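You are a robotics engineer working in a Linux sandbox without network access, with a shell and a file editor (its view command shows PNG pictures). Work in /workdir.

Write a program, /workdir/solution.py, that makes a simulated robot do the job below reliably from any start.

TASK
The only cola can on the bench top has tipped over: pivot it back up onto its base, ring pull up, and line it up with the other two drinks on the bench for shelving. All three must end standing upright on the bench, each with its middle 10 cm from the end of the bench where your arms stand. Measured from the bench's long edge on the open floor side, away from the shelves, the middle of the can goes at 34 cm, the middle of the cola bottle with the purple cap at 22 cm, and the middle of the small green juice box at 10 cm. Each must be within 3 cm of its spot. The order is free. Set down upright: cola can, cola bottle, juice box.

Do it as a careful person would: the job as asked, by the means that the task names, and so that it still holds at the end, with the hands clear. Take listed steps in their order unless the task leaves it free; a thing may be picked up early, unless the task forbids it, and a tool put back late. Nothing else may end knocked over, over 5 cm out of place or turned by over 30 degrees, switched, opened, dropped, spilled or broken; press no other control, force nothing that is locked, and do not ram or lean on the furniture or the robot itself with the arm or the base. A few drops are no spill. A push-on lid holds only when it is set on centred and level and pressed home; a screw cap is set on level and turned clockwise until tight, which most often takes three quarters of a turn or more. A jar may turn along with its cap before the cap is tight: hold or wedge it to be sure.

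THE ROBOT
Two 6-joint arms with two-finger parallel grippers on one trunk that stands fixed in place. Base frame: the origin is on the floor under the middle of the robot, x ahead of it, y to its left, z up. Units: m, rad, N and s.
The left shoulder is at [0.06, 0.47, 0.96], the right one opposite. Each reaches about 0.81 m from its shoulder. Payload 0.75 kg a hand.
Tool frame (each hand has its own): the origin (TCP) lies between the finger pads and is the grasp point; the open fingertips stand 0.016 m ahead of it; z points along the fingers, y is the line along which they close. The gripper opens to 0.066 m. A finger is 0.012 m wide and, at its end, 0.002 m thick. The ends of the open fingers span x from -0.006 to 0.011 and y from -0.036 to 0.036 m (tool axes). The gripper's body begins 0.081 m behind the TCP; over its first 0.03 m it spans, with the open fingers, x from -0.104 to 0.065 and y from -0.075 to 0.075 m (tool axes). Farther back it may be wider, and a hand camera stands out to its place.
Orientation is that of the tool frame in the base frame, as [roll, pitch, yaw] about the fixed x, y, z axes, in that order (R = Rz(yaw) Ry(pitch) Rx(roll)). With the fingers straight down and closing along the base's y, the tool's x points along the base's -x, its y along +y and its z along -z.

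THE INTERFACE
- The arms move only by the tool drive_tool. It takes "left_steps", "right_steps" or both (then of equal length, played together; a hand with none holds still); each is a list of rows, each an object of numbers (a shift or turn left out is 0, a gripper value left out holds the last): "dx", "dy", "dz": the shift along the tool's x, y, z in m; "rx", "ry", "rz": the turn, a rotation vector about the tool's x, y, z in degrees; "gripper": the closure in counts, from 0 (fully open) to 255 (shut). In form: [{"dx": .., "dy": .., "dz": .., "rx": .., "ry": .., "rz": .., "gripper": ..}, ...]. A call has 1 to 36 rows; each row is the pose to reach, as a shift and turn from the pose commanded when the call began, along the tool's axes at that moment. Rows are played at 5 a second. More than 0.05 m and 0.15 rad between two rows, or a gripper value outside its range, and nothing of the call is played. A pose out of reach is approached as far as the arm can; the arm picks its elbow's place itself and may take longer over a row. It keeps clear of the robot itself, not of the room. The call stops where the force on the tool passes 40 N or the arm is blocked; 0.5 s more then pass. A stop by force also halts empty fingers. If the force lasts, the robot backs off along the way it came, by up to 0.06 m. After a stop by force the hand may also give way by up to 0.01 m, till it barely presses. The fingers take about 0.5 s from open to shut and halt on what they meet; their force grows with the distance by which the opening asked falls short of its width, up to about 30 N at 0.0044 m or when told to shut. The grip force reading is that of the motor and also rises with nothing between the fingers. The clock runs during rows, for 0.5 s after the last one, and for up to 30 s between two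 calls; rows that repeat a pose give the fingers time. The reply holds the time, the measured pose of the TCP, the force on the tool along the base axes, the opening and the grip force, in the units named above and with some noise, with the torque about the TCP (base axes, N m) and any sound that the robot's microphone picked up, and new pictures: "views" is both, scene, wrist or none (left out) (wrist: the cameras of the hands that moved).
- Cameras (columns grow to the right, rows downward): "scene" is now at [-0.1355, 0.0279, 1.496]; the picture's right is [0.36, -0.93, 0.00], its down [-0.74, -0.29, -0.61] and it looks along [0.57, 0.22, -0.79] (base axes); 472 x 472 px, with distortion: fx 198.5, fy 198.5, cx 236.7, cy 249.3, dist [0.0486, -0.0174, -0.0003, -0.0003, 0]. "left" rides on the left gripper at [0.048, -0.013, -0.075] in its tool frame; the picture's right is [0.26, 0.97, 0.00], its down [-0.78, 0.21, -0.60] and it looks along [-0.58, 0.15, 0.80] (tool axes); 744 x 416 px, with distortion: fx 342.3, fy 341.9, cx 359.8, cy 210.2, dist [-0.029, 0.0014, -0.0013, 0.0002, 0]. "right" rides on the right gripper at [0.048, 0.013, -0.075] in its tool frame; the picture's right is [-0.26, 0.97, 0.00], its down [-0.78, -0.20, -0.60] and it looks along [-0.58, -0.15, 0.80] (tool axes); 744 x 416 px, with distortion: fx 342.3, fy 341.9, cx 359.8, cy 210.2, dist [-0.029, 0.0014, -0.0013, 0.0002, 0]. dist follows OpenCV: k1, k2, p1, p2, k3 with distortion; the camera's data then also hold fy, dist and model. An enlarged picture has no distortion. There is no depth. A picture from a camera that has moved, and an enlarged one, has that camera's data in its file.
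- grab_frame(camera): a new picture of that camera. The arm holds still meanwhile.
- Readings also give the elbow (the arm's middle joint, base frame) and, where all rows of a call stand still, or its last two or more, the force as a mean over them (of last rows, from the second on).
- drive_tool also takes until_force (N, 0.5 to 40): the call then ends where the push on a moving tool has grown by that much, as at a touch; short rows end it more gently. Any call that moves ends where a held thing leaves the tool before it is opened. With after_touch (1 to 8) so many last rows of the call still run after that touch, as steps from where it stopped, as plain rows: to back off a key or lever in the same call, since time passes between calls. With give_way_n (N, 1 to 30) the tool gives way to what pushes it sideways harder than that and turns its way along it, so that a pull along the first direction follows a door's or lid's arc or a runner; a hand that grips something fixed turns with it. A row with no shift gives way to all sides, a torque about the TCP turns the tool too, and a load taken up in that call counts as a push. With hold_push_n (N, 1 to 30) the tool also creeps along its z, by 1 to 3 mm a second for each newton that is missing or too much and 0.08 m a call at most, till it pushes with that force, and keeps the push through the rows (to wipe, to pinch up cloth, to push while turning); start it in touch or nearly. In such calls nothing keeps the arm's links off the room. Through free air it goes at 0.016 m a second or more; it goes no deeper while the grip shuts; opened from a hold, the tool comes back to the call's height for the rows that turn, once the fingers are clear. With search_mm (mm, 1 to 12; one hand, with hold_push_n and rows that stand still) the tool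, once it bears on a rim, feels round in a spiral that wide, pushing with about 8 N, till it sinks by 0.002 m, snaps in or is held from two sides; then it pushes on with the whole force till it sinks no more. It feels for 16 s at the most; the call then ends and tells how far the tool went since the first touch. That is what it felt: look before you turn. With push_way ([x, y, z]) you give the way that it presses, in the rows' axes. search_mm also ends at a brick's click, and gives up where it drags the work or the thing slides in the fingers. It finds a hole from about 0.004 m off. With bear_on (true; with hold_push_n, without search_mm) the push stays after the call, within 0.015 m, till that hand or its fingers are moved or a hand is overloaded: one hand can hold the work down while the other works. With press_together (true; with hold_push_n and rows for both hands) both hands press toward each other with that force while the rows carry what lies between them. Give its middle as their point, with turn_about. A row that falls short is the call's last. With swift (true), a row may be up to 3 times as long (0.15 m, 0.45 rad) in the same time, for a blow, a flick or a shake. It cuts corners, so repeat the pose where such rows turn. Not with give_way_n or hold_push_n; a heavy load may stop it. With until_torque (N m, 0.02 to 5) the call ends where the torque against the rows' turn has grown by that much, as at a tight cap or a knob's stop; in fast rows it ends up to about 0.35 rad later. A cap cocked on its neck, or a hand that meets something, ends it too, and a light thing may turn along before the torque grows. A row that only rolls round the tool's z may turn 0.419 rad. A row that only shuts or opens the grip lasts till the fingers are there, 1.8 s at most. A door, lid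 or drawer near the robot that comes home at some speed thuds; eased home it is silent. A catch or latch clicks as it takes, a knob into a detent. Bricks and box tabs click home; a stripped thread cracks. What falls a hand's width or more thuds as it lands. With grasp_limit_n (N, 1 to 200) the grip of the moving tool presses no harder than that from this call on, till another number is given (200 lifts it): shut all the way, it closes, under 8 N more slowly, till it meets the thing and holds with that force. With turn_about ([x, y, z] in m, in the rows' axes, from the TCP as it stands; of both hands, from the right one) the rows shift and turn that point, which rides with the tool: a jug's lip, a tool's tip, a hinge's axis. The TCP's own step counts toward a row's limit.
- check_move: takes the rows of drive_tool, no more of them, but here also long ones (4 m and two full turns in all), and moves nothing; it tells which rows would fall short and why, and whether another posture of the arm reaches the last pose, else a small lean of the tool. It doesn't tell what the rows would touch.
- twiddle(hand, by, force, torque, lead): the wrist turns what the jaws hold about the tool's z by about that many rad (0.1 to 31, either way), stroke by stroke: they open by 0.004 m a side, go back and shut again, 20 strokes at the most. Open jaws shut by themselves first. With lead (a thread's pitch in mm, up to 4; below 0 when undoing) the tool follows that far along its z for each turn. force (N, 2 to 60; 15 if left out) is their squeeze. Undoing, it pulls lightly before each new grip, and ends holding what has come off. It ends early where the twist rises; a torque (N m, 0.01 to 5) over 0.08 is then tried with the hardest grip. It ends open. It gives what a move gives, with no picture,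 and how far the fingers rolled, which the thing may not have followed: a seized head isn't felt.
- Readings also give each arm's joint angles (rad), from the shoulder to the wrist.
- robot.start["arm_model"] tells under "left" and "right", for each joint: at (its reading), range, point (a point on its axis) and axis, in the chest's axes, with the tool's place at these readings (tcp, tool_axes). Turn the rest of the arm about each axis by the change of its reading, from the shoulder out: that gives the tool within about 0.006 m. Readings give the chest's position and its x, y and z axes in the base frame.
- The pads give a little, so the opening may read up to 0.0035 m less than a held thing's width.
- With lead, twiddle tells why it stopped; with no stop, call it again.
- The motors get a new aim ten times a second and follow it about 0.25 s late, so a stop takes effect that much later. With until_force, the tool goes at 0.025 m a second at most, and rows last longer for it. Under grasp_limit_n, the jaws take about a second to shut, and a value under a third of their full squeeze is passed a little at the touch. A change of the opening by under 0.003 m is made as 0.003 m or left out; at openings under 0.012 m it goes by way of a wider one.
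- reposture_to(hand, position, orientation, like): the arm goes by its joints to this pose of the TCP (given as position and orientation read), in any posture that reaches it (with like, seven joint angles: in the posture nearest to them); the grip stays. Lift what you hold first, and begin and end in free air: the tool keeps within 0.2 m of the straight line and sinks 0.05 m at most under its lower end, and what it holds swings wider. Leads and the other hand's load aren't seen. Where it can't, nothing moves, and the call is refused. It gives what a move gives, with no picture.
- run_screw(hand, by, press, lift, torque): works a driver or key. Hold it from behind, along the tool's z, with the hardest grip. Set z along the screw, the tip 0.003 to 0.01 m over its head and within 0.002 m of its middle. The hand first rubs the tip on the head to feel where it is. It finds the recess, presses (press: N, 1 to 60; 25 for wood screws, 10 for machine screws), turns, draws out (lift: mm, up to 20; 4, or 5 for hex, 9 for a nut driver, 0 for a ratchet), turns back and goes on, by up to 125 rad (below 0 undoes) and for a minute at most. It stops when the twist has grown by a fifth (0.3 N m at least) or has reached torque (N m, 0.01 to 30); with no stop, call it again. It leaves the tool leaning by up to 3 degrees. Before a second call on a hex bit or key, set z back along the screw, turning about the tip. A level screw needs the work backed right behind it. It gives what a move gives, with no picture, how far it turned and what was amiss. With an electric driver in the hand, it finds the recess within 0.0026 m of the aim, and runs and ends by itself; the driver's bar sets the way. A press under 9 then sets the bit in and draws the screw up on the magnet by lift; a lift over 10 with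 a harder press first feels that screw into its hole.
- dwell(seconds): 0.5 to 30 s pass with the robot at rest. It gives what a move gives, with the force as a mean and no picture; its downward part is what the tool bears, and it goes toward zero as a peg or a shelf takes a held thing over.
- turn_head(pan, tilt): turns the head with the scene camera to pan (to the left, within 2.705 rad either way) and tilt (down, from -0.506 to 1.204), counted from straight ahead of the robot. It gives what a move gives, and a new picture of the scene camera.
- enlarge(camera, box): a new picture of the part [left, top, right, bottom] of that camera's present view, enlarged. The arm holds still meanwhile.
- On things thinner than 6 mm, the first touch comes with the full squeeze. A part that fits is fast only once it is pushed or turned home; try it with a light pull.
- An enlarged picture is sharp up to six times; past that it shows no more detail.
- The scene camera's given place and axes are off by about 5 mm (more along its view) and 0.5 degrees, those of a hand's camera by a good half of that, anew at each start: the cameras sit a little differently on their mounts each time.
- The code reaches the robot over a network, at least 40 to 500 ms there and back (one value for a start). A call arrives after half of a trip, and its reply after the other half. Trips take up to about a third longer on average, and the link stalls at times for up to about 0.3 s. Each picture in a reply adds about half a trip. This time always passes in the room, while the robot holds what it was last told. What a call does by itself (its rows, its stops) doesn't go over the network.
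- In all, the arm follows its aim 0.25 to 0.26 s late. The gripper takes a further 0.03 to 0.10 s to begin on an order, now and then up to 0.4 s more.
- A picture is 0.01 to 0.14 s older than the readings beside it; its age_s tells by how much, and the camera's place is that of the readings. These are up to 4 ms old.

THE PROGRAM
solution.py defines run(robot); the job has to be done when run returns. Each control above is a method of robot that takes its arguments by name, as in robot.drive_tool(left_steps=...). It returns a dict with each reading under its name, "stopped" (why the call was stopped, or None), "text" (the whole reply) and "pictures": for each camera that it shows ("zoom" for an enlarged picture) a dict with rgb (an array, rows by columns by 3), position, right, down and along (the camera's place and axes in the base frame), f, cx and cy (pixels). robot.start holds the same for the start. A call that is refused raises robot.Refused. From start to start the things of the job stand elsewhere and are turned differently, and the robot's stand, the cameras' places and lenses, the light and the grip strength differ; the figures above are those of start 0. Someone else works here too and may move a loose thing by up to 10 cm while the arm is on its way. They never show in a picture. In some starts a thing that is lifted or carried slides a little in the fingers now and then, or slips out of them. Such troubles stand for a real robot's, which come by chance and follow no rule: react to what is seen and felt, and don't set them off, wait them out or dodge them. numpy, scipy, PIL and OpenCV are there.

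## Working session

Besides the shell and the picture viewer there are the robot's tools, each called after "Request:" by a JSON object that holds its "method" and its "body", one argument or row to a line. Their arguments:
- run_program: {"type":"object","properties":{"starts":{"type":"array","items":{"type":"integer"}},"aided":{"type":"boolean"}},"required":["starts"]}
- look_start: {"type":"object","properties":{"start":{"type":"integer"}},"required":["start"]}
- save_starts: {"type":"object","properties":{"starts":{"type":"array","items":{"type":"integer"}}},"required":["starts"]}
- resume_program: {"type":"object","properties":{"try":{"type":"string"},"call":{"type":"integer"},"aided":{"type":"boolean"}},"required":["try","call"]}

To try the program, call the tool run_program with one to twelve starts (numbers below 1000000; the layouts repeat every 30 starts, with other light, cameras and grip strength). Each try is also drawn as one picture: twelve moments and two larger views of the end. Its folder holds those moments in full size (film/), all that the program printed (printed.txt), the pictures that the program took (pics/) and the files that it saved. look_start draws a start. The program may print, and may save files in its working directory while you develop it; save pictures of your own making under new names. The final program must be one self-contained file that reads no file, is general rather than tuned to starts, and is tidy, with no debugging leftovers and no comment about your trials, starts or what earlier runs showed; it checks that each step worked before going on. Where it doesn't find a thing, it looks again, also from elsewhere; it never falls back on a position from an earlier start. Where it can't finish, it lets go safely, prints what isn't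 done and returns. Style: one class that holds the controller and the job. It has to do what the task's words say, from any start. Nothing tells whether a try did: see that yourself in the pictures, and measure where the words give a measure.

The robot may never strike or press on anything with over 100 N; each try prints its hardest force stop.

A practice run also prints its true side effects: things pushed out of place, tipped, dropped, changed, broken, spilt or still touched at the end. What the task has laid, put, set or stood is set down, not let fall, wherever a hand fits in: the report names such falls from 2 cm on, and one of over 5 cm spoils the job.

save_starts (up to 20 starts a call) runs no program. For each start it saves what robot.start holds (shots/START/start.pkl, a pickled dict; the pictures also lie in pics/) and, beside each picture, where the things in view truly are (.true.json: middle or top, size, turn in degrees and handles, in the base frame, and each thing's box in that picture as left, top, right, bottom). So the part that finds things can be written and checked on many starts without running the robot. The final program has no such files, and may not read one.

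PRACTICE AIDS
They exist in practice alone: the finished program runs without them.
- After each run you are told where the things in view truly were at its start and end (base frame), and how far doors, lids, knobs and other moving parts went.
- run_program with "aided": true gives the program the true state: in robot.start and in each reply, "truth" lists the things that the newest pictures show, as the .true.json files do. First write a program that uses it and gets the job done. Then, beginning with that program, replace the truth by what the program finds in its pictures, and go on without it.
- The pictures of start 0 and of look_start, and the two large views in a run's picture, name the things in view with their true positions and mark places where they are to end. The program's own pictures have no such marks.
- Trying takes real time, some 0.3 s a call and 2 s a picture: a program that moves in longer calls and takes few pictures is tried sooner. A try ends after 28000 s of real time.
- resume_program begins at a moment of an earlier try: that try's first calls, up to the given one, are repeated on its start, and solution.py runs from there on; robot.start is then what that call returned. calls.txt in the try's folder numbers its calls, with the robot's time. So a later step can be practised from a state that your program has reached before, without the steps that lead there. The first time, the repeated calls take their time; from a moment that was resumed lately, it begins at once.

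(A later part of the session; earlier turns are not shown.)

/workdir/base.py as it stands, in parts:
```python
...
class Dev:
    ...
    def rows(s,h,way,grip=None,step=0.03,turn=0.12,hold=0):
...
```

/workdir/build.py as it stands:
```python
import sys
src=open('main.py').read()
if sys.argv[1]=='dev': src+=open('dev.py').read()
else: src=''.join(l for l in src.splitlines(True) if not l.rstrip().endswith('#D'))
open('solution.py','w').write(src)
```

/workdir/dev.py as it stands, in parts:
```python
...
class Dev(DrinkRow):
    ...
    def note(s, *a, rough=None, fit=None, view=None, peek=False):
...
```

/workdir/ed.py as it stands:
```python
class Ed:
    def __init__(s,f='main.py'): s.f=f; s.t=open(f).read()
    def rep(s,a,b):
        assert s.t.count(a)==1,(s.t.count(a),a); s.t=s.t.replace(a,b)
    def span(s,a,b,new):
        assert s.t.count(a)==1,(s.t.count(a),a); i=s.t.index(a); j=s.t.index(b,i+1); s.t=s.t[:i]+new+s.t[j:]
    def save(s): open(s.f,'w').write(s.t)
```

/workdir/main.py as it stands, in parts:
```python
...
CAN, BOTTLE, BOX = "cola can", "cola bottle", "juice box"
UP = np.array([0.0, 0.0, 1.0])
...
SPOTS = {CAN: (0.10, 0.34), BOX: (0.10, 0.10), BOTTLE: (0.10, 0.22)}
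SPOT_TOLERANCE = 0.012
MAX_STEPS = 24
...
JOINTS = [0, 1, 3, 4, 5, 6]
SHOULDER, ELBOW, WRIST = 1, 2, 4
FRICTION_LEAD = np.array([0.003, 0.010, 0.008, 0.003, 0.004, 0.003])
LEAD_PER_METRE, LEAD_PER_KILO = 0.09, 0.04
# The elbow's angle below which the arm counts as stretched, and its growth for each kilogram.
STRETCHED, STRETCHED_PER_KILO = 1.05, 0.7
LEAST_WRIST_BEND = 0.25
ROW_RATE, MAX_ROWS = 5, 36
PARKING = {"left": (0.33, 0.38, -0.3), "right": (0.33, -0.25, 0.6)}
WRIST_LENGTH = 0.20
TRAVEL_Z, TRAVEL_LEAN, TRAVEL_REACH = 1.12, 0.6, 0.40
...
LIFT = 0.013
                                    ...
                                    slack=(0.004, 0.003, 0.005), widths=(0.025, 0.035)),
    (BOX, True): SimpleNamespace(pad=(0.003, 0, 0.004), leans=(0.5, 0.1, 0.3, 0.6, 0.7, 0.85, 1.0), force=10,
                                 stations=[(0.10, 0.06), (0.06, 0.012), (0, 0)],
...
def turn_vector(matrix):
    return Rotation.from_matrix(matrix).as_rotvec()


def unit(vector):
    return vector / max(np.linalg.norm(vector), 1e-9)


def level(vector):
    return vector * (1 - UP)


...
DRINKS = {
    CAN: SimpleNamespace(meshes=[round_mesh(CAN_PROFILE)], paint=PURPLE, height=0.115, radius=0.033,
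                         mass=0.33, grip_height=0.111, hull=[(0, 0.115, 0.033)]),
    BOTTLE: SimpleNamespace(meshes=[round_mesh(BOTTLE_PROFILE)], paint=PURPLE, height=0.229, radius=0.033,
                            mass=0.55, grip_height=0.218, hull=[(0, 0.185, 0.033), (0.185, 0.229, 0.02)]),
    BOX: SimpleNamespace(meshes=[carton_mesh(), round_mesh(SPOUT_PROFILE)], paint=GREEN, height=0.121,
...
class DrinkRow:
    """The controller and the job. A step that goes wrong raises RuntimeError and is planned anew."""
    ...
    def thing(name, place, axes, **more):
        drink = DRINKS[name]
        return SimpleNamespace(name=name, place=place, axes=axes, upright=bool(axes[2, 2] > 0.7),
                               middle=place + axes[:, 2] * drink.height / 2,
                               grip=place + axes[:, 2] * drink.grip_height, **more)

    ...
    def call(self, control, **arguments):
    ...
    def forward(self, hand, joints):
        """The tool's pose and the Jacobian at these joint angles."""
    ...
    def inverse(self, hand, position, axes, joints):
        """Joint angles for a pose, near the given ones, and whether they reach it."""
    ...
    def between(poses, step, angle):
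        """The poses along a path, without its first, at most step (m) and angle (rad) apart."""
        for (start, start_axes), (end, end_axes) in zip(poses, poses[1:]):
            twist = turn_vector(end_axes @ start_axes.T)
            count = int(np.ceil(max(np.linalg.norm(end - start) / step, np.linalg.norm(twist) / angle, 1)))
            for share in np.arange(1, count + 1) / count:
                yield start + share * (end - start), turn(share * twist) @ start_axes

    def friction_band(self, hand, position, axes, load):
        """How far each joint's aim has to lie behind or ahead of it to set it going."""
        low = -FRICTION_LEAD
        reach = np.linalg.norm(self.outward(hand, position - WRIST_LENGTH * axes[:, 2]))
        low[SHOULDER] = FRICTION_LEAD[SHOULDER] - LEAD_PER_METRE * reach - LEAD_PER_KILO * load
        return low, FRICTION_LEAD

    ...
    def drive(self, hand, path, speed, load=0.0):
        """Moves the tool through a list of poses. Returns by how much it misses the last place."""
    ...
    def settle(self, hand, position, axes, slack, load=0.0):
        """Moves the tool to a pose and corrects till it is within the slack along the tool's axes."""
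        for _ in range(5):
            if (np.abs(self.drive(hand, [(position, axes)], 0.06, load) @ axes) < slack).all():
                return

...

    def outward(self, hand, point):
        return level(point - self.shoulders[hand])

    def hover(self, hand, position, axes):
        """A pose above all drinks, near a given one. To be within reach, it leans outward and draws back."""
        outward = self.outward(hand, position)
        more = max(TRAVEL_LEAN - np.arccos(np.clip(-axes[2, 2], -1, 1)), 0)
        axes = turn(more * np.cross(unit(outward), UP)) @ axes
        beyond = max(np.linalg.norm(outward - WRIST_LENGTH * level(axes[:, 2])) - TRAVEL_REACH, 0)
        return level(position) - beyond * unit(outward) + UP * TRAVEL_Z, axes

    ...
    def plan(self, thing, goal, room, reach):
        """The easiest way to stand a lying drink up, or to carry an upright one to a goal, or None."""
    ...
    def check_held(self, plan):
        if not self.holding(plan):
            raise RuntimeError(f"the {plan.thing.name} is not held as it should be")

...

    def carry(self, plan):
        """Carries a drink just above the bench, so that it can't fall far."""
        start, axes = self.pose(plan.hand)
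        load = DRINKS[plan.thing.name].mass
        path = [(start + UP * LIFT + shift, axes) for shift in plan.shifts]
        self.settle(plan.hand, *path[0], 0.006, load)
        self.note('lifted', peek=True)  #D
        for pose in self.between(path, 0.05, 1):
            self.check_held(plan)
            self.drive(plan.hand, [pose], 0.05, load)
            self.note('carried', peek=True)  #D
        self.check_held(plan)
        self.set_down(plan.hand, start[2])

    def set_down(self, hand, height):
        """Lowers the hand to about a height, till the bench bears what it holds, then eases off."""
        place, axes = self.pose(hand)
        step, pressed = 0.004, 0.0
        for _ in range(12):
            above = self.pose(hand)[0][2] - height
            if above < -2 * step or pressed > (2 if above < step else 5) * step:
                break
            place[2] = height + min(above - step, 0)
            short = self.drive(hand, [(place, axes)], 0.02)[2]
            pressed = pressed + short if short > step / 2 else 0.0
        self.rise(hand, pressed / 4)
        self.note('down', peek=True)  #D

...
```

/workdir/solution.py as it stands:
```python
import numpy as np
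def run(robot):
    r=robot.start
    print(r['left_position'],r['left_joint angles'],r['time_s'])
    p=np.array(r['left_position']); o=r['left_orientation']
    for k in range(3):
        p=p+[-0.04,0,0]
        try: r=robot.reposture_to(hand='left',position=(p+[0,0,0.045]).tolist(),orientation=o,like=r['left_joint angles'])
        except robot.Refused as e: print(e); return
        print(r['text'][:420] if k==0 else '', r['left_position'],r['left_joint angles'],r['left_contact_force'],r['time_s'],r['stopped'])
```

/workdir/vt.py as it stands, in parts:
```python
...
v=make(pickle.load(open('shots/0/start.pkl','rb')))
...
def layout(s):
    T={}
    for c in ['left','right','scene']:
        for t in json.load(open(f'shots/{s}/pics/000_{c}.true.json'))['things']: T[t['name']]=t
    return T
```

Request:
{"method": "resume_program", "body": {
  "try": "012_start2",
  "call": 136
}}

```text
start 2: the program ran to its end; ended at 144 s after 3 calls; force stops 1, the hardest at 40 N; side effects: bottle/cap is still touched; picture: runs/013_start2/film.png
truly, at the start (base frame, m): cola can middle [0.453, 0.365, 0.833], turned 45.0 degrees; restocking bench top [1.22, 0.245, 0.8], turned 90.0 degrees; cola bottle middle [0.678, 0.092, 0.913], turned -14.0 degrees; juice box middle [0.524, -0.081, 0.859], turned -30.0 degrees; lid middle [0.524, -0.081, 0.916], turned -30.0 degrees; bottle cap middle [0.678, 0.092, 1.021], turned -14.0 degrees
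truly, at the end (base frame, m): cola can middle [0.447, 0.223, 0.858], turned 61.0 degrees; restocking bench top [1.22, 0.245, 0.8], turned 90.0 degrees; cola bottle middle [0.575, 0.092, 0.924], turned -14.0 degrees; juice box middle [0.442, -0.019, 0.859], turned -31.0 degrees; bottle cap middle [0.561, 0.092, 1.031], turned -14.0 degrees; lid middle [0.442, -0.019, 0.916], turned -31.0 degrees; left bench drawer middle [0.682, 0.042, 0.681], slid to 0.0 (shut 0.0, open 0.38)
truly, parts that move: left bench drawer slides from 0 (shut) to 380 (open) mm: 0 at the start, 0 to 0 on the way, 0 at the end
[0.6714, 0.1036, 1.0197] [0.663, 0.733, 0.0, 1.143, -1.806, 0.466, 1.944] 141.1
time_s: 142.1
left_position: [0.6634, 0.1007, 1.0121]
left_orientation: [-2.983, 1.376, 3.101]
left_contact_force: [-17.7, 11.3, 0.9]
left_ft_torque: [-0.12, 0.09, 0.33]
left_opening: 0.0281
left_finger_force: 16.8
left_joint angles: [0.675, 0.721, 0.0, 1.175, -1.782, 0.475, 1.937]
left_elbow: [0.249, 0.318, 1.146]
right_position: [0.3284, -0.2518, 1.1178]
right_orientation: [-3.141, 0.295, -2.543]
right_contact_forc [0.6634, 0.1007, 1.0121] [0.675, 0.721, 0.0, 1.175, -1.782, 0.475, 1.937] [-17.7, 11.3, 0.9] 142.1 stopped (left hand): the force on the tool passed its limit at 40 N (the readings are from after the stop); the commanded pose is now the measured one
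 [0.5959, 0.0994, 1.0151] [0.766, 0.543, 0.0, 1.45, -1.792, 0.564, 1.988] [19.9, -16.2, -10.6] 143.3 None
 [0.5554, 0.0995, 1.0206] [0.827, 0.45, 0.0, 1.593, -1.824, 0.634, 2.054] [15.4, -16.6, -10.0] 144.3 None
```

```bash
cd /workdir && cat t10.py; cat > t16.py <<'E'
exec(open('vt.py').read())
for s in range(30):
    T=layout(s); o=[]
    for n in (BOTTLE,BOX):
        c=np.array(T[n]['centre']) if n in T else np.zeros(3)
        o+=[c[:2],'%.3f'%min(np.linalg.norm(v.outward(h,c)) for h in PARKING)]
    print(s,*o,T[BOX]['yaw'] if BOX in T else '')
E
python t16.py
```

```text
exec(open('vt.py').read())
rng=np.random.default_rng(int(sys.argv[2]) if len(sys.argv)>2 else 0); move=int(sys.argv[1])
for s in range(30):
    st=pickle.load(open(f'shots/{s}/start.pkl','rb')); v=make(st); T=layout(s)
    v.reading=dict(st)
    for h in PARKING:
        j=v.joints(h)
        for p,R in v.between([v.pose(h),v.parked(h)],.03,.1): j,ok=v.inverse(h,p,R,j)
        v.reading[h+'_position']=p; v.reading[h+'_orientation']=Rotation.from_matrix(R).as_euler('xyz'); v.reading[h+'_joint angles']=np.insert(j,2,0)
    v.bench=SimpleNamespace(normals=np.eye(3)[:2],offsets=np.array(T['restocking bench']['top'][:2])-[.88,.36])
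    v.things={n:true_thing(T,n) for n in SPOTS}
    out=[]; t0=time.time(); when=rng.integers(0,4) if move==1 else 0 if move else -1
    for k in range(10):
        if k==when:
            for _ in range(100):
                n=list(SPOTS)[rng.integers(3)] if move<3 else CAN; t=v.things[n]; d=turn(UP*rng.uniform(0,6.3))[:,0]*rng.uniform(.04,.1); R=turn(UP*rng.uniform(-1,1)*(.5 if move<4 else 3.1))@t.axes
                m=t.middle+d
                if v.bench_margin(m)>(.03 if t.upright else .05) and all(np.linalg.norm(level(o.middle-m))>(.08 if t.upright and o.upright else .11) for o in v.things.values() if o is not t): break
            v.things[n]=v.thing(n,m-R[:,2]*DRINKS[n].height/2,R); out.append(f'<{n[-3:]} {(v.from_edges(m)*100).round()} {bearing(-R[:,2]):.1f}>')
        if not v.misplaced(): break
        p=next(filter(None,v.plans()),None)
        if p is None: out.append('STUCK'); break
        t=p.thing
        out.append('%s %s h%.1f l%.1f%s'%(t.name[-3:] if t.upright else 'piv',p.hand[0],bearing(np.cross(p.axes[:,1],UP)),np.arccos(min(1,-p.axes[2,2])),' b%.0f'%(np.linalg.norm(p.shifts[1])*100) if len(p.shifts)==4 else ''))
        v.things[t.name]=v.thing(t.name,t.place+p.shifts[-1],t.axes) if t.upright else v.rolling_up(t)[-1]
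    print(s,' | '.join(out),'%.1fs'%(time.time()-t0))
0 [0.61 0.07] 0.676 [ 0.43 -0.09] 0.530 35.0
1 [0.65 0.14] 0.679 [ 0.54 -0.07] 0.624 -123.0
2 [0.68 0.09] 0.724 [ 0.52 -0.08] 0.605 -30.0
3 [0.56 0.16] 0.591 [ 0.51 -0.03] 0.626 131.0
4 [0.56 0.21] 0.565 [ 0.53 -0.02] 0.650 -137.0
5 [0.59 0.17] 0.613 [ 0.51 -0.04] 0.625 -170.0
6 [0.63 0.1 ] 0.677 [ 0.46 -0.04] 0.588 73.0
7 [0.67 0.07] 0.731 [ 0.6  -0.05] 0.690 -53.0
8 [0.58 0.03] 0.683 [ 0.53 -0.1 ] 0.598 133.0
9 [0.53 0.19] 0.546 [ 0.47 -0.03] 0.607 91.0
10 [0.58 0.15] 0.613 [ 0.52 -0.03] 0.634 -138.0
11 [0.58 0.13] 0.618 [0.48 0.03] 0.604 113.0
12 [0.6  0.06] 0.678 [ 0.55 -0.14] 0.590 86.0
13 [0.55 0.12] 0.601 [ 0.5 -0.1] 0.576 104.0
14 [0.64 0.1 ] 0.686 [ 0.56 -0.06] 0.645 -77.0
15 [0.6  0.01] 0.703 [ 0.51 -0.14] 0.558 -177.0
16 [0.58 0.15] 0.614 [ 0.55 -0.04] 0.648 -90.0
17 [0.63 0.18] 0.640 [0.47 0.01] 0.611 -36.0
18 [0.56 0.15] 0.598 [ 0.49 -0.07] 0.593 80.0
19 [0.64 0.04] 0.719 [ 0.54 -0.1 ] 0.611 -33.0
20 [0.58 0.08] 0.651 [ 0.51 -0.06] 0.606 53.0
21 [0.6  0.17] 0.614 [ 0.5  -0.03] 0.626 171.0
22 [0.66 0.09] 0.711 [ 0.52 -0.08] 0.600 89.0
23 [0.53 0.16] 0.560 [ 0.49 -0.07] 0.587 164.0
24 [0.62 0.19] 0.624 [ 0.55 -0.05] 0.648 -129.0
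25 [0.59 0.1 ] 0.644 [ 0.48 -0.03] 0.608 -43.0
26 [0.6  0.07] 0.678 [ 0.44 -0.08] 0.544 93.0
27 [0.55 0.08] 0.621 [ 0.45 -0.1 ] 0.540 68.0
28 [0.56 0.03] 0.669 [ 0.53 -0.13] 0.581 31.0
29 [0.59 0.11] 0.645 [ 0.47 -0.03] 0.606 -114.0
```

```bash
cd /workdir && cat > e1.py <<'E'
from ed import Ed
e=Ed()
e.rep('''STRETCHED, STRETCHED_PER_KILO = 1.05, 0.7
''','''STRETCHED, STRETCHED_PER_KILO = 1.05, 0.6
# One step of a stretched arm, as rows of how far its rising and its sinking joint have got
# and of where in its friction band each of them is led.
TURNS = [(0, 0, 0.5, 0.15), (0.5, 0, 0, 0.15), (1, 0, 0, 0.15), (1, 0, 0, 0.15),
         (1, 0, 0.8, 0.15), (1, 0.3, 0.8, 1), (1, 1, 0.8, 1), (1, 1, 0.8, 1)]
''')
e.rep('''        self.leads = {hand: np.zeros((2, 6)) for hand in PARKING}
''','''        self.lead = {hand: np.zeros(6) for hand in PARKING}
''')
e.rep("self.leads[hand] = np.zeros((2, 6))","self.lead[hand] = np.zeros(6)")
e.span('''    @staticmethod
    def by_turns''','    def drive(self','''    @staticmethod
    def by_turns(start, move, lead, low, high):
        """Joint angles and leads for a move in small steps, in which shoulder and elbow rest by turns."""
        pair = np.isin(range(6), (SHOULDER, ELBOW))
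        rising = pair & (move < 0)
        count = 1 + int(abs(move[ELBOW]) / 0.025)
        for step, row in product(range(count), TURNS):
            done, led = np.where(rising, *row[:2]), np.where(rising, *row[2:])
            yield start + move * (step + done) / count, np.where(pair, low + led * (high - low), lead)

    def aims(self, hand, path, speed, load):
        """The poses to command for a path, beginning with the present one.

        The joints trail their aim by their friction, so each is led by that much along its way.
        In a stretched arm, the friction of a shoulder and an elbow that turn against each other
        reads as a great force on the tool, so there they take turns.
        """
        steps = [(self.inverse(hand, *self.pose(hand), self.joints(hand))[0], self.lead[hand])]
        for pose in self.between([self.pose(hand), *path], speed / ROW_RATE, 0.08):
            joints, lead = steps[-1]
            move = self.inverse(hand, *pose, joints)[0] - joints
            low, high = self.friction_band(hand, *pose, load)
            lead = np.clip(lead + 3 * move, low, high)
            if joints[ELBOW] > STRETCHED + STRETCHED_PER_KILO * load:
                steps.append((joints + move, lead))
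            elif move[SHOULDER] * move[ELBOW] >= 0:
                lead[ELBOW] = np.sign(move[ELBOW]) * high[ELBOW]
                steps.append((joints + move, lead))
            else:
                steps += self.by_turns(joints, move, lead, low, high)
        self.lead[hand] = steps[-1][1]
        return [self.forward(hand, joints + lead)[:2] for joints, lead in steps]

''')
e.save()
E
python e1.py && python build.py dev && python -c "import solution"
```

```text
(no output)
```

Request:
{"method": "run_program", "body": {
  "starts": [2,7],
  "aided": true
}}

```text
start 2: the program ran to its end; ended at 1023 s after 803 calls; force stops 20, the hardest at 40 N; side effects: none; picture: runs/014_start2/film.png
truly, at the start (base frame, m): cola can middle [0.453, 0.365, 0.833], turned 45.0 degrees; restocking bench top [1.22, 0.245, 0.8], turned 90.0 degrees; cola bottle middle [0.678, 0.092, 0.913], turned -14.0 degrees; juice box middle [0.524, -0.081, 0.859], turned -30.0 degrees; lid middle [0.524, -0.081, 0.916], turned -30.0 degrees; bottle cap middle [0.678, 0.092, 1.021], turned -14.0 degrees
truly, at the end (base frame, m): cola can middle [0.447, 0.225, 0.858], turned 63.0 degrees; restocking bench top [1.22, 0.245, 0.8], turned 90.0 degrees; cola bottle middle [0.671, 0.068, 0.913], turned -6.0 degrees; juice box middle [0.443, -0.021, 0.859], turned -31.0 degrees; ring pull middle [0.447, 0.225, 0.914], turned to -0.0 degrees (shut 0.0, open 100.0); lid middle [0.443, -0.021, 0.916], turned -31.0 degrees
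truly, parts that move: ring pull turns from 0 (shut) to 100 (open) degrees: -0 at the start, -0 to -0 on the way, -0 at the end; left bench drawer slides from 0 (shut) to 380 (open) mm: 0 at the start, 0 to 0 on the way, 0 at the end
topped in row 1 (left hand): the force on the tool passed its limit at 40 N (the readings are from after the stop); the commanded pose is now the measured one
Looking again, as the left arm stopped in row 5 (left hand): the force on the tool passed its limit at 40 N (the readings are from after the stop); the commanded pose is now the measured one
Looking again, as the left arm stopped in row 4 (left hand): the force on the tool passed its limit at 40 N (the readings are from after the stop); the commanded pose is now the measured one
Looking again, as the left arm stopped in row 13 (left hand): the force on the tool passed its limit at 40 N (the readings are from after the stop); the commanded pose is now the measured one
Looking again, as the left arm stopped in row 4 (left hand): the force on the tool passed its limit at 40 N (the readings are from after the stop); the commanded pose is now the measured one
Looking again, as the left arm stopped in row 21 (left hand): the force on the tool passed its limit at 40 N (the readings are from after the stop); the commanded pose is now the measured one
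Looking again, as the left arm stopped in row 5 (left hand): the force on the tool passed its limit at 40 N (the readings are from after the stop); the commanded pose is now the measured one
Looking again, as the left arm stopped in row 14 (left hand): the force on the tool passed its limit at 40 N (the readings are from after the stop); the commanded pose is now the measured one
Looking again, as the left arm stopped in row 2 (left hand): the force on the tool passed its limit at 40 N (the readings are from after the stop); the commanded pose is now the measured one
Looking again, as the left arm stopped in row 4 (left hand): the force on the tool passed its limit at 40 N (the readings are from after the stop); the commanded pose is now the measured one
Looking again, as the left arm stopped in row 1 (left hand): the force on the tool passed its limit at 40 N (the readings are from after the stop); the commanded pose is now the measured one
Looking again, as the left arm stopped in row 1 (left hand): the force on the tool passed its limit at 40 N (the readings are from after the stop); the commanded pose is now the measured one
Looking again, as the left arm stopped in row 5 (left hand): the force on the tool passed its limit at 40 N (the readings are from after the stop); the commanded pose is now the measured one
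Not done: the cola bottle is not on its spot.

start 7: the program ran to its end; ended at 1738 s after 852 calls; force stops 23, the hardest at 40 N; side effects: none; picture: runs/014_start7/film.png
truly, at the start (base frame, m): cola can middle [0.453, 0.364, 0.833], turned 45.0 degrees; restocking bench top [1.22, 0.245, 0.8], turned 90.0 degrees; cola bottle middle [0.671, 0.068, 0.913], turned -68.0 degrees; juice box middle [0.605, -0.046, 0.859], turned -53.0 degrees; lid middle [0.605, -0.046, 0.916], turned -53.0 degrees; bottle cap middle [0.671, 0.068, 1.021], turned -68.0 degrees
truly, at the end (base frame, m): cola can middle [0.442, 0.221, 0.858], turned 50.0 degrees; restocking bench top [1.22, 0.245, 0.8], turned 90.0 degrees; cola bottle middle [0.671, 0.045, 0.913], turned -70.0 degrees; juice box middle [0.442, -0.016, 0.859], turned -54.0 degrees; ring pull middle [0.443, 0.22, 0.914], turned to -0.0 degrees (shut 0.0, open 100.0); lid middle [0.442, -0.016, 0.916], turned -54.0 degrees
truly, parts that move: ring pull turns from 0 (shut) to 100 (open) degrees: -0 at the start, -0 to -0 on the way, -0 at the end; left bench drawer slides from 0 (shut) to 380 (open) mm: 0 at the start, 0 to 0 on the way, 0 at the end
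 in row 4 (left hand): the force on the tool passed its limit at 40 N (the readings are from after the stop); the commanded pose is now the measured one
Looking again, as the left arm stopped in row 5 (left hand): the force on the tool passed its limit at 40 N (the readings are from after the stop); the commanded pose is now the measured one
Looking again, as the left arm stopped in row 4 (left hand): the force on the tool passed its limit at 40 N (the readings are from after the stop); the commanded pose is now the measured one
Looking again, as the left arm stopped in row 6 (left hand): the force on the tool passed its limit at 40 N (the readings are from after the stop); the commanded pose is now the measured one
Looking again, as the left arm stopped in row 1 (left hand): the force on the tool passed its limit at 40 N (the readings are from after the stop); the commanded pose is now the measured one
Looking again, as the right arm stopped in row 5 (right hand): the force on the tool passed its limit at 40 N (the readings are from after the stop); the commanded pose is now the measured one
Looking again, as the right arm stopped in row 12 (right hand): the force on the tool passed its limit at 40 N (the readings are from after the stop); the commanded pose is now the measured one
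Looking again, as the right arm stopped in row 12 (right hand): the force on the tool passed its limit at 40 N (the readings are from after the stop); the commanded pose is now the measured one
Looking again, as the left arm stopped in row 4 (left hand): the force on the tool passed its limit at 40 N (the readings are from after the stop); the commanded pose is now the measured one
Looking again, as the left arm stopped in row 4 (left hand): the force on the tool passed its limit at 40 N (the readings are from after the stop); the commanded pose is now the measured one
Looking again, as the left arm stopped in row 5 (left hand): the force on the tool passed its limit at 40 N (the readings are from after the stop); the commanded pose is now the measured one
Looking again, as the left arm stopped in row 14 (left hand): the force on the tool passed its limit at 40 N (the readings are from after the stop); the commanded pose is now the measured one
Looking again, as the left arm stopped in row 5 (left hand): the force on the tool passed its limit at 40 N (the readings are from after the stop); the commanded pose is now the measured one
Not done: the cola bottle is not on its spot.
```

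```bash
cd /workdir && cat > x1.py <<'E'

import pickle
np.set_printoptions(precision=1, suppress=True, linewidth=250)
def run(robot):
    st=dict(robot.start); st['arm_model']=pickle.load(open('/workdir/shots/2/start.pkl','rb'))['arm_model']
    d=DrinkRow(SimpleNamespace(start=st)); d.robot=robot; d.note=lambda *a,**k:None
    h='left'; q0=d.inverse(h,*d.pose(h),d.joints(h))[0]; j0=d.joints(h); cur=[np.zeros(6)]
    def go(s,e,n=1):
        new=np.array([0,s,e,0,0,0])*1e-3
        o,A=d.forward(h,q0+cur[0])[:2]; rows=[]
        for k in range(1,n+1):
            p,R=d.forward(h,q0+cur[0]+(new-cur[0])*k/n)[:2]
            rows.append(dict(zip(("dx", "dy", "dz", "rx", "ry", "rz"),np.r_[A.T@(p-o),np.degrees(turn_vector(A.T@R))].tolist())))
        r=d.call('drive_tool',left_steps=rows); cur[0]=new
        F=np.array(r['left_contact_force']); u=unit(d.outward(h,d.pose(h)[0]-0.2*d.pose(h)[1][:,2]))
        print(s,e,'dq',((d.joints(h)-j0)*1e3).round().astype(int),'z %.1f'%(d.pose(h)[0][2]*1e3),'Fr %.0f Fz %.0f'%(F@u,F[2]),(r['stopped'] or '')[:18])
        if r['stopped']: raise SystemExit
    try:
        for s,e in [(0,0),(-15,0),(-30,0),(-45,0),(-55,0),(-65,0),(-70,0),(-75,0),(-80,0),(-85,0),(-90,0),(-95,0),(-100,0),(-105,0),(-80,0),(-55,0),(-55,5),(-55,10),(-55,15),(-55,20),(-55,30),(-55,40),(-55,30),(-55,22),(-80,22),(-100,22),(-110,22),(-125,22)]: go(s,e)
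    except SystemExit: pass
E
cat main.py x1.py > solution.py
```

```text
(no output)
```

Request:
{"method": "resume_program", "body": {
  "try": "012_start2",
  "call": 133
}}

```text
start 2: the program ran to its end; ended at 150 s after 14 calls; force stops 1, the hardest at 40 N; side effects: bottle/cap is still touched; picture: runs/015_start2/film.png
truly, at the start (base frame, m): cola can middle [0.453, 0.365, 0.833], turned 45.0 degrees; restocking bench top [1.22, 0.245, 0.8], turned 90.0 degrees; cola bottle middle [0.678, 0.092, 0.913], turned -14.0 degrees; juice box middle [0.524, -0.081, 0.859], turned -30.0 degrees; lid middle [0.524, -0.081, 0.916], turned -30.0 degrees; bottle cap middle [0.678, 0.092, 1.021], turned -14.0 degrees
truly, at the end (base frame, m): cola can middle [0.447, 0.223, 0.858], turned 61.0 degrees; restocking bench top [1.22, 0.245, 0.8], turned 90.0 degrees; cola bottle middle [0.677, 0.094, 0.913], turned -13.0 degrees; juice box middle [0.442, -0.019, 0.859], turned -31.0 degrees; bottle cap middle [0.678, 0.095, 1.021], turned -13.0 degrees; lid middle [0.442, -0.019, 0.916], turned -31.0 degrees; left bench drawer middle [0.682, 0.042, 0.681], slid to 0.0 (shut 0.0, open 0.38)
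truly, parts that move: left bench drawer slides from 0 (shut) to 380 (open) mm: 0 at the start, 0 to 0 on the way, 0 at the end
0 0 dq [0 0 0 0 0 2] z 1011.6 Fr -17 Fz 4 
-15 0 dq [-1  0 -2  9 -4 -5] z 1012.0 Fr -9 Fz -1 
-30 0 dq [ -1   0  -4  16  -6 -14] z 1012.3 Fr -6 Fz -4 
-45 0 dq [ -1  -2  -5  25  -7 -21] z 1012.5 Fr -3 Fz -9 
-55 0 dq [ -1  -2  -7  26  -6 -22] z 1013.3 Fr 7 Fz -9 
-65 0 dq [ -1  -2  -7  25  -6 -19] z 1013.7 Fr 15 Fz -12 
-70 0 dq [ -1  -2  -7  19  -6 -10] z 1014.1 Fr 24 Fz -11 
-75 0 dq [ -1  -2  -7  19  -7 -15] z 1014.1 Fr 24 Fz -15 
-80 0 dq [ -1  -2  -7  26  -7 -21] z 1013.6 Fr 25 Fz -15 
-85 0 dq [ -1  -2  -7  28  -9 -19] z 1013.3 Fr 30 Fz -16 
-90 0 dq [ -1  -2  -7  25  -9 -15] z 1013.6 Fr 35 Fz -18 
-95 0 dq [ -1  -2  -7  30 -11 -22] z 1013.2 Fr 31 Fz -20 
-100 0 dq [ -1  -2  -7  28  -6 -19] z 1014.0 Fr 30 Fz -20 
-105 0 dq [ -1   0  -7  37  -6 -29] z 1012.2 Fr -3 Fz -1 stopped in row 1 (
```

```bash
cd /workdir && cat > x1.py <<'E'

import pickle
np.set_printoptions(precision=1, suppress=True, linewidth=250)
def run(robot):
    st=dict(robot.start); st['arm_model']=pickle.load(open('/workdir/shots/2/start.pkl','rb'))['arm_model']
    d=DrinkRow(SimpleNamespace(start=st)); d.robot=robot; d.note=lambda *a,**k:None
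    h='left'; q0=d.inverse(h,*d.pose(h),d.joints(h))[0]; j0=d.joints(h); cur=[np.zeros(6)]; P0,A0=d.pose(h); u0=unit(d.outward(h,P0))
    def go(s,e,back,n=1):
        base=d.inverse(h,P0-u0*back*1e-3,A0,q0)[0]-q0
        new=np.array([0,s,e,0,0,0])*1e-3+base
        o,A=d.forward(h,q0+cur[0])[:2]; rows=[]
        for k in range(1,n+1):
            p,R=d.forward(h,q0+cur[0]+(new-cur[0])*k/n)[:2]
            rows.append(dict(zip(("dx", "dy", "dz", "rx", "ry", "rz"),np.r_[A.T@(p-o),np.degrees(turn_vector(A.T@R))].tolist())))
        r=d.call('drive_tool',left_steps=rows,views='scene'); cur[0]=new
        t=r['truth']; t=t['things'] if isinstance(t,dict) else t; t=[a for a in t if a['name']==BOTTLE]
        F=np.array(r['left_contact_force']); w=d.pose(h)[0]-0.2*d.pose(h)[1][:,2]; u=unit(d.outward(h,w))
        print(s,e,back,'lag',((d.joints(h)-j0-base)*1e3).round().astype(int)[1:3],'z %.1f'%(d.pose(h)[0][2]*1e3),'Fr %.0f Fz %.0f'%(F@u,F[2]),'t2 %.1f'%(np.cross(w-d.shoulders[h],F)@np.cross(u,UP)),[(np.array(a['centre'])*1e3,a['tilt']) for a in t],(r['stopped'] or '')[:18])
        if r['stopped']: raise SystemExit
    try:
        go(-30,0,0); go(-66,0,0)
        for b in range(10,130,10): go(-66,16,b,2)
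    except SystemExit: pass
E
cat main.py x1.py > solution.py
```

```text
(no output)
```

Request:
{"method": "resume_program", "body": {
  "try": "012_start2",
  "call": 133,
  "aided": true
}}

```text
start 2: the program ran to its end; ended at 153 s after 14 calls; force stops 0; side effects: bottle/cap is still touched; picture: runs/016_start2/film.png
truly, at the start (base frame, m): cola can middle [0.453, 0.365, 0.833], turned 45.0 degrees; restocking bench top [1.22, 0.245, 0.8], turned 90.0 degrees; cola bottle middle [0.678, 0.092, 0.913], turned -14.0 degrees; juice box middle [0.524, -0.081, 0.859], turned -30.0 degrees; lid middle [0.524, -0.081, 0.916], turned -30.0 degrees; bottle cap middle [0.678, 0.092, 1.021], turned -14.0 degrees
truly, at the end (base frame, m): cola can middle [0.447, 0.223, 0.858], turned 61.0 degrees; restocking bench top [1.22, 0.245, 0.8], turned 90.0 degrees; cola bottle middle [0.58, 0.151, 0.917], turned -15.0 degrees; juice box middle [0.442, -0.019, 0.859], turned -31.0 degrees; bottle cap middle [0.573, 0.156, 1.025], turned -15.0 degrees; lid middle [0.442, -0.019, 0.916], turned -31.0 degrees; left bench drawer middle [0.682, 0.042, 0.681], slid to 0.0 (shut 0.0, open 0.38)
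truly, parts that move: left bench drawer slides from 0 (shut) to 380 (open) mm: 0 at the start, 0 to 0 on the way, 0 at the end
-30 0 0 lag [ 0 -5] z 1012.3 Fr -5 Fz -5 t2 -2.3 [(array([678.,  93., 913.]), 0)] 
-66 0 0 lag [-2 -7] z 1013.9 Fr 23 Fz -11 t2 -8.1 [(array([680.,  92., 914.]), 1)] 
-66 16 10 lag [-4 -4] z 1013.1 Fr 28 Fz -10 t2 -7.8 [(array([674.,  98., 914.]), 3)] 
-66 16 20 lag [-6  0] z 1012.7 Fr 28 Fz -9 t2 -7.2 [(array([667., 102., 914.]), 4)] 
-66 16 30 lag [-6  0] z 1012.5 Fr 26 Fz -9 t2 -6.8 [(array([660., 107., 914.]), 4)] 
-66 16 40 lag [-7  1] z 1012.0 Fr 26 Fz -10 t2 -7.4 [(array([651., 112., 914.]), 5)] 
-66 16 50 lag [-9  6] z 1011.8 Fr 26 Fz -10 t2 -7.3 [(array([642., 117., 914.]), 5)] 
-66 16 60 lag [-8  5] z 1011.9 Fr 26 Fz -11 t2 -7.3 [(array([634., 122., 914.]), 5)] 
-66 16 70 lag [-9  4] z 1011.6 Fr 24 Fz -11 t2 -7.4 [(array([624., 126., 914.]), 4)] 
-66 16 80 lag [-8  2] z 1011.3 Fr 24 Fz -10 t2 -6.8 [(array([616., 132., 914.]), 4)] 
-66 16 90 lag [-8  5] z 1011.2 Fr 23 Fz -12 t2 -7.4 [(array([607., 137., 914.]), 4)] 
-66 16 100 lag [-12   7] z 1012.0 Fr 22 Fz -11 t2 -6.7 [(array([598., 141., 916.]), 5)] 
-66 16 110 lag [-13   8] z 1012.5 Fr 22 Fz -11 t2 -6.7 [(array([589., 146., 916.]), 4)] 
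-66 16 120 lag [-14   8] z 1013.4 Fr 22 Fz -10 t2 -6.1 [(array([580., 151., 917.]), 4)]
```

```bash
cd /workdir && cat > e1.py <<'E'
from ed import Ed
e=Ed()
e.span("# The elbow's angle below","LEAST_WRIST_BEND","""# The wrist's reach up to which the shoulder can lift, and what each kilogram takes off it.
LIFT_REACH, REACH_PER_KILO = 0.66, 0.3
""")
e.rep("SHOULDER, ELBOW, WRIST = 1, 2, 4","SHOULDER, WRIST = 1, 4")
e.span('    def friction_band(','    def drive(self','''    def wrist_reach(self, hand, position, axes):
        return np.linalg.norm(self.outward(hand, position - WRIST_LENGTH * axes[:, 2]))

    def aims(self, hand, path, speed, load):
        """The poses to command for a path, beginning with the present one.

        The joints trail their aim by their friction, so each is led by that much along its way.
        """
        joints = self.inverse(hand, *self.pose(hand), self.joints(hand))[0]
        aims = [joints + self.lead[hand]]
        for pose in self.between([self.pose(hand), *path], speed / ROW_RATE, 0.08):
            before, joints = joints, self.inverse(hand, *pose, joints)[0]
            least = -FRICTION_LEAD
            least[SHOULDER] = (FRICTION_LEAD[SHOULDER] - LEAD_PER_KILO * load
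                               - LEAD_PER_METRE * self.wrist_reach(hand, *pose))
            self.lead[hand] = np.clip(self.lead[hand] + 3 * (joints - before), least, FRICTION_LEAD)
            aims.append(joints + self.lead[hand])
        return [self.forward(hand, aim)[:2] for aim in aims]

''')
e.rep('''    def outward(self, hand, point):
        return level(point - self.shoulders[hand])

''','')
e.rep('''    def wrist_reach(''','''    def outward(self, hand, point):
        return level(point - self.shoulders[hand])

    def wrist_reach(''')
e.rep("beyond = max(np.linalg.norm(outward - WRIST_LENGTH * level(axes[:, 2])) - TRAVEL_REACH, 0)","beyond = max(self.wrist_reach(hand, position, axes) - TRAVEL_REACH, 0)")
e.span('    def carry(self, plan):','    def set_down(','''    def carry(self, plan):
        """Carries a drink just above the bench, so that it can't fall far.

        While it is too far out for the shoulder to lift, the hand bears most of its weight and slides it.
        """
        hand, load = plan.hand, DRINKS[plan.thing.name].mass
        start, axes = self.pose(hand)
        place, lift = start, 0.0
        for onward, _ in self.between([(start + shift, axes) for shift in plan.shifts], 0.05, 1):
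            if not lift and self.wrist_reach(hand, place, axes) < LIFT_REACH - REACH_PER_KILO * load:
                lift = LIFT
                self.settle(hand, place + UP * lift, axes, 0.006, load)
                self.note('lifted', peek=True)  #D
                self.check_held(plan)
            place = onward
            self.drive(hand, [(place + UP * lift, axes)], 0.05, load)
            self.note('carried', peek=True)  #D
            self.check_held(plan)
        self.set_down(hand, start[2])

''')
e.rep("SPOT_TOLERANCE = 0.012","SPOT_TOLERANCE = 0.016")
e.rep("0.6, 0.7, 0.85, 1.0), force=10","0.6, 0.7, 0.85, 1.0, 1.2), force=10")
e.save()
E
python e1.py && python build.py dev && python -c "import solution"
```

```text
(no output)
```

Request:
{"method": "run_program", "body": {
  "starts": [2,7,19,23,16,15],
  "aided": true
}}

```text
start 2: the program ran to its end; ended at 201 s after 211 calls; force stops 1, the hardest at 40 N; side effects: none; picture: runs/017_start2/film.png
truly, at the start (base frame, m): cola can middle [0.453, 0.365, 0.833], turned 45.0 degrees; restocking bench top [1.22, 0.245, 0.8], turned 90.0 degrees; cola bottle middle [0.678, 0.092, 0.913], turned -14.0 degrees; juice box middle [0.524, -0.081, 0.859], turned -30.0 degrees; lid middle [0.524, -0.081, 0.916], turned -30.0 degrees; bottle cap middle [0.678, 0.092, 1.021], turned -14.0 degrees
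truly, at the end (base frame, m): cola can middle [0.449, 0.224, 0.858], turned 59.0 degrees; restocking bench top [1.22, 0.245, 0.8], turned 90.0 degrees; cola bottle middle [0.445, 0.101, 0.913], turned -19.0 degrees; juice box middle [0.442, -0.019, 0.859], turned -31.0 degrees; ring pull middle [0.45, 0.224, 0.914], turned to -0.0 degrees (shut 0.0, open 100.0); bottle cap middle [0.445, 0.101, 1.021], turned -19.0 degrees; lid middle [0.442, -0.019, 0.916], turned -31.0 degrees
truly, parts that move: ring pull turns from 0 (shut) to 100 (open) degrees: -0 at the start, -0 to -0 on the way, -0 at the end; left bench drawer slides from 0 (shut) to 380 (open) mm: 0 at the start, 0 to 0 on the way, 0 at the end
Looking again, as the left arm stopped in row 3 (left hand): the force on the tool passed its limit at 40 N (the readings are from after the stop); the commanded pose is now the measured one
Done: all three drinks stand on their spots.

start 7: the program ran to its end; ended at 220 s after 226 calls; force stops 2, the hardest at 40 N; side effects: none; picture: runs/017_start7/film.png
truly, at the start (base frame, m): cola can middle [0.453, 0.364, 0.833], turned 45.0 degrees; restocking bench top [1.22, 0.245, 0.8], turned 90.0 degrees; cola bottle middle [0.671, 0.068, 0.913], turned -68.0 degrees; juice box middle [0.605, -0.046, 0.859], turned -53.0 degrees; lid middle [0.605, -0.046, 0.916], turned -53.0 degrees; bottle cap middle [0.671, 0.068, 1.021], turned -68.0 degrees
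truly, at the end (base frame, m): cola can middle [0.442, 0.221, 0.858], turned 53.0 degrees; restocking bench top [1.22, 0.245, 0.8], turned 90.0 degrees; cola bottle middle [0.449, 0.101, 0.913], turned -67.0 degrees; juice box middle [0.442, -0.016, 0.859], turned -55.0 degrees; ring pull middle [0.443, 0.22, 0.914], turned to -0.0 degrees (shut 0.0, open 100.0); bottle cap middle [0.449, 0.101, 1.021], turned -67.0 degrees; lid middle [0.442, -0.016, 0.916], turned -55.0 degrees
truly, parts that move: ring pull turns from 0 (shut) to 100 (open) degrees: -0 at the start, -0 to -0 on the way, -0 at the end; left bench drawer slides from 0 (shut) to 380 (open) mm: 0 at the start, 0 to 0 on the way, 0 at the end
Looking again, as the right arm stopped in row 1 (right hand): the force on the tool passed its limit at 40 N (the readings are from after the stop); the commanded pose is now the measured one
Looking again, as the right arm stopped in row 3 (right hand): the force on the tool passed its limit at 40 N (the readings are from after the stop); the commanded pose is now the measured one
Done: all three drinks stand on their spots.

start 19: the program ran to its end; ended at 152 s after 168 calls; force stops 0; side effects: none; picture: runs/017_start19/film.png
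truly, at the start (base frame, m): cola can middle [0.403, 0.314, 0.833], turned 45.0 degrees; restocking bench top [1.17, 0.195, 0.8], turned 90.0 degrees; cola bottle middle [0.636, 0.039, 0.913], turned -66.0 degrees; juice box middle [0.544, -0.097, 0.859], turned -33.0 degrees; lid middle [0.544, -0.097, 0.916], turned -33.0 degrees; bottle cap middle [0.636, 0.039, 1.021], turned -66.0 degrees
truly, at the end (base frame, m): cola can middle [0.396, 0.174, 0.858], turned 58.0 degrees; restocking bench top [1.17, 0.195, 0.8], turned 90.0 degrees; cola bottle middle [0.405, 0.054, 0.913], turned -66.0 degrees; juice box middle [0.396, -0.07, 0.859], turned -33.0 degrees; lid middle [0.396, -0.07, 0.916], turned -33.0 degrees; ring pull middle [0.397, 0.174, 0.914], turned to -0.0 degrees (shut 0.0, open 100.0); bottle cap middle [0.405, 0.054, 1.021], turned -66.0 degrees
truly, parts that move: ring pull turns from 0 (shut) to 100 (open) degrees: -0 at the start, -0 to -0 on the way, -0 at the end; left bench drawer slides from 0 (shut) to 380 (open) mm: 0 at the start, 0 to 0 on the way, 0 at the end
Done: all three drinks stand on their spots.

start 23: the program ran to its end; ended at 167 s after 158 calls; force stops 0; side effects: none; picture: runs/017_start23/film.png
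truly, at the start (base frame, m): cola can middle [0.403, 0.364, 0.833], turned 45.0 degrees; restocking bench top [1.17, 0.245, 0.8], turned 90.0 degrees; cola bottle middle [0.528, 0.163, 0.913], turned -172.0 degrees; juice box middle [0.486, -0.066, 0.859], turned 164.0 degrees; lid middle [0.486, -0.066, 0.916], turned 164.0 degrees; bottle cap middle [0.528, 0.163, 1.021], turned -172.0 degrees
truly, at the end (base frame, m): cola can middle [0.391, 0.225, 0.858], turned 50.0 degrees; restocking bench top [1.17, 0.245, 0.8], turned 90.0 degrees; cola bottle middle [0.393, 0.103, 0.913], turned -169.0 degrees; juice box middle [0.396, -0.018, 0.859], turned 162.0 degrees; ring pull middle [0.392, 0.225, 0.914], turned to -0.0 degrees (shut 0.0, open 100.0); bottle cap middle [0.393, 0.103, 1.021], turned -169.0 degrees; lid middle [0.396, -0.018, 0.916], turned 162.0 degrees
truly, parts that move: ring pull turns from 0 (shut) to 100 (open) degrees: -0 at the start, -0 to -0 on the way, -0 at the end; left bench drawer slides from 0 (shut) to 380 (open) mm: 0 at the start, 0 to 0 on the way, 0 at the end
Done: all three drinks stand on their spots.

start 16: the program ran to its end; ended at 242 s after 190 calls; force stops 0; side effects: none; picture: runs/017_start16/film.png
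truly, at the start (base frame, m): cola can middle [0.403, 0.414, 0.833], turned 45.0 degrees; restocking bench top [1.17, 0.295, 0.8], turned 90.0 degrees; cola bottle middle [0.585, 0.152, 0.913], turned 75.0 degrees; juice box middle [0.548, -0.044, 0.859], turned -90.0 degrees; lid middle [0.548, -0.044, 0.916], turned -90.0 degrees; bottle cap middle [0.585, 0.152, 1.021], turned 75.0 degrees
truly, at the end (base frame, m): cola can middle [0.39, 0.269, 0.858], turned 57.0 degrees; restocking bench top [1.17, 0.295, 0.8], turned 90.0 degrees; cola bottle middle [0.401, 0.156, 0.913], turned 73.0 degrees; juice box middle [0.398, 0.031, 0.859], turned -91.0 degrees; ring pull middle [0.39, 0.269, 0.914], turned to -0.0 degrees (shut 0.0, open 100.0); bottle cap middle [0.401, 0.156, 1.021], turned 73.0 degrees; lid middle [0.398, 0.031, 0.916], turned -91.0 degrees
truly, parts that move: ring pull turns from 0 (shut) to 100 (open) degrees: -0 at the start, -0 to -0 on the way, -0 at the end; left bench drawer slides from 0 (shut) to 380 (open) mm: 0 at the start, 0 to 0 on the way, 0 at the end
Done: all three drinks stand on their spots.

start 15: the program ran to its end; ended at 194 s after 197 calls; force stops 0; side effects: juice tipped; picture: runs/017_start15/film.png
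truly, at the start (base frame, m): cola can middle [0.403, 0.314, 0.833], turned 45.0 degrees; restocking bench top [1.17, 0.195, 0.8], turned 90.0 degrees; cola bottle middle [0.596, 0.015, 0.913], turned -139.0 degrees; juice box middle [0.51, -0.139, 0.859], turned -177.0 degrees; lid middle [0.51, -0.139, 0.916], turned -177.0 degrees; bottle cap middle [0.596, 0.015, 1.021], turned -139.0 degrees
truly, at the end (base frame, m): cola can middle [0.395, 0.169, 0.858], turned 53.0 degrees; restocking bench top [1.17, 0.195, 0.8], turned 90.0 degrees; cola bottle middle [0.395, 0.051, 0.913], turned -144.0 degrees; juice box middle [0.413, -0.072, 0.823], turned -1.0 degrees; ring pull middle [0.395, 0.168, 0.914], turned to -0.0 degrees (shut 0.0, open 100.0); bottle cap middle [0.395, 0.051, 1.021], turned -144.0 degrees; lid middle [0.356, -0.074, 0.823], turned -1.0 degrees
truly, parts that move: ring pull turns from 0 (shut) to 100 (open) degrees: -0 at the start, -0 to -0 on the way, -0 at the end; left bench drawer slides from 0 (shut) to 380 (open) mm: 0 at the start, 0 to 0 on the way, 0 at the end
Not done: the juice box is not upright.
```

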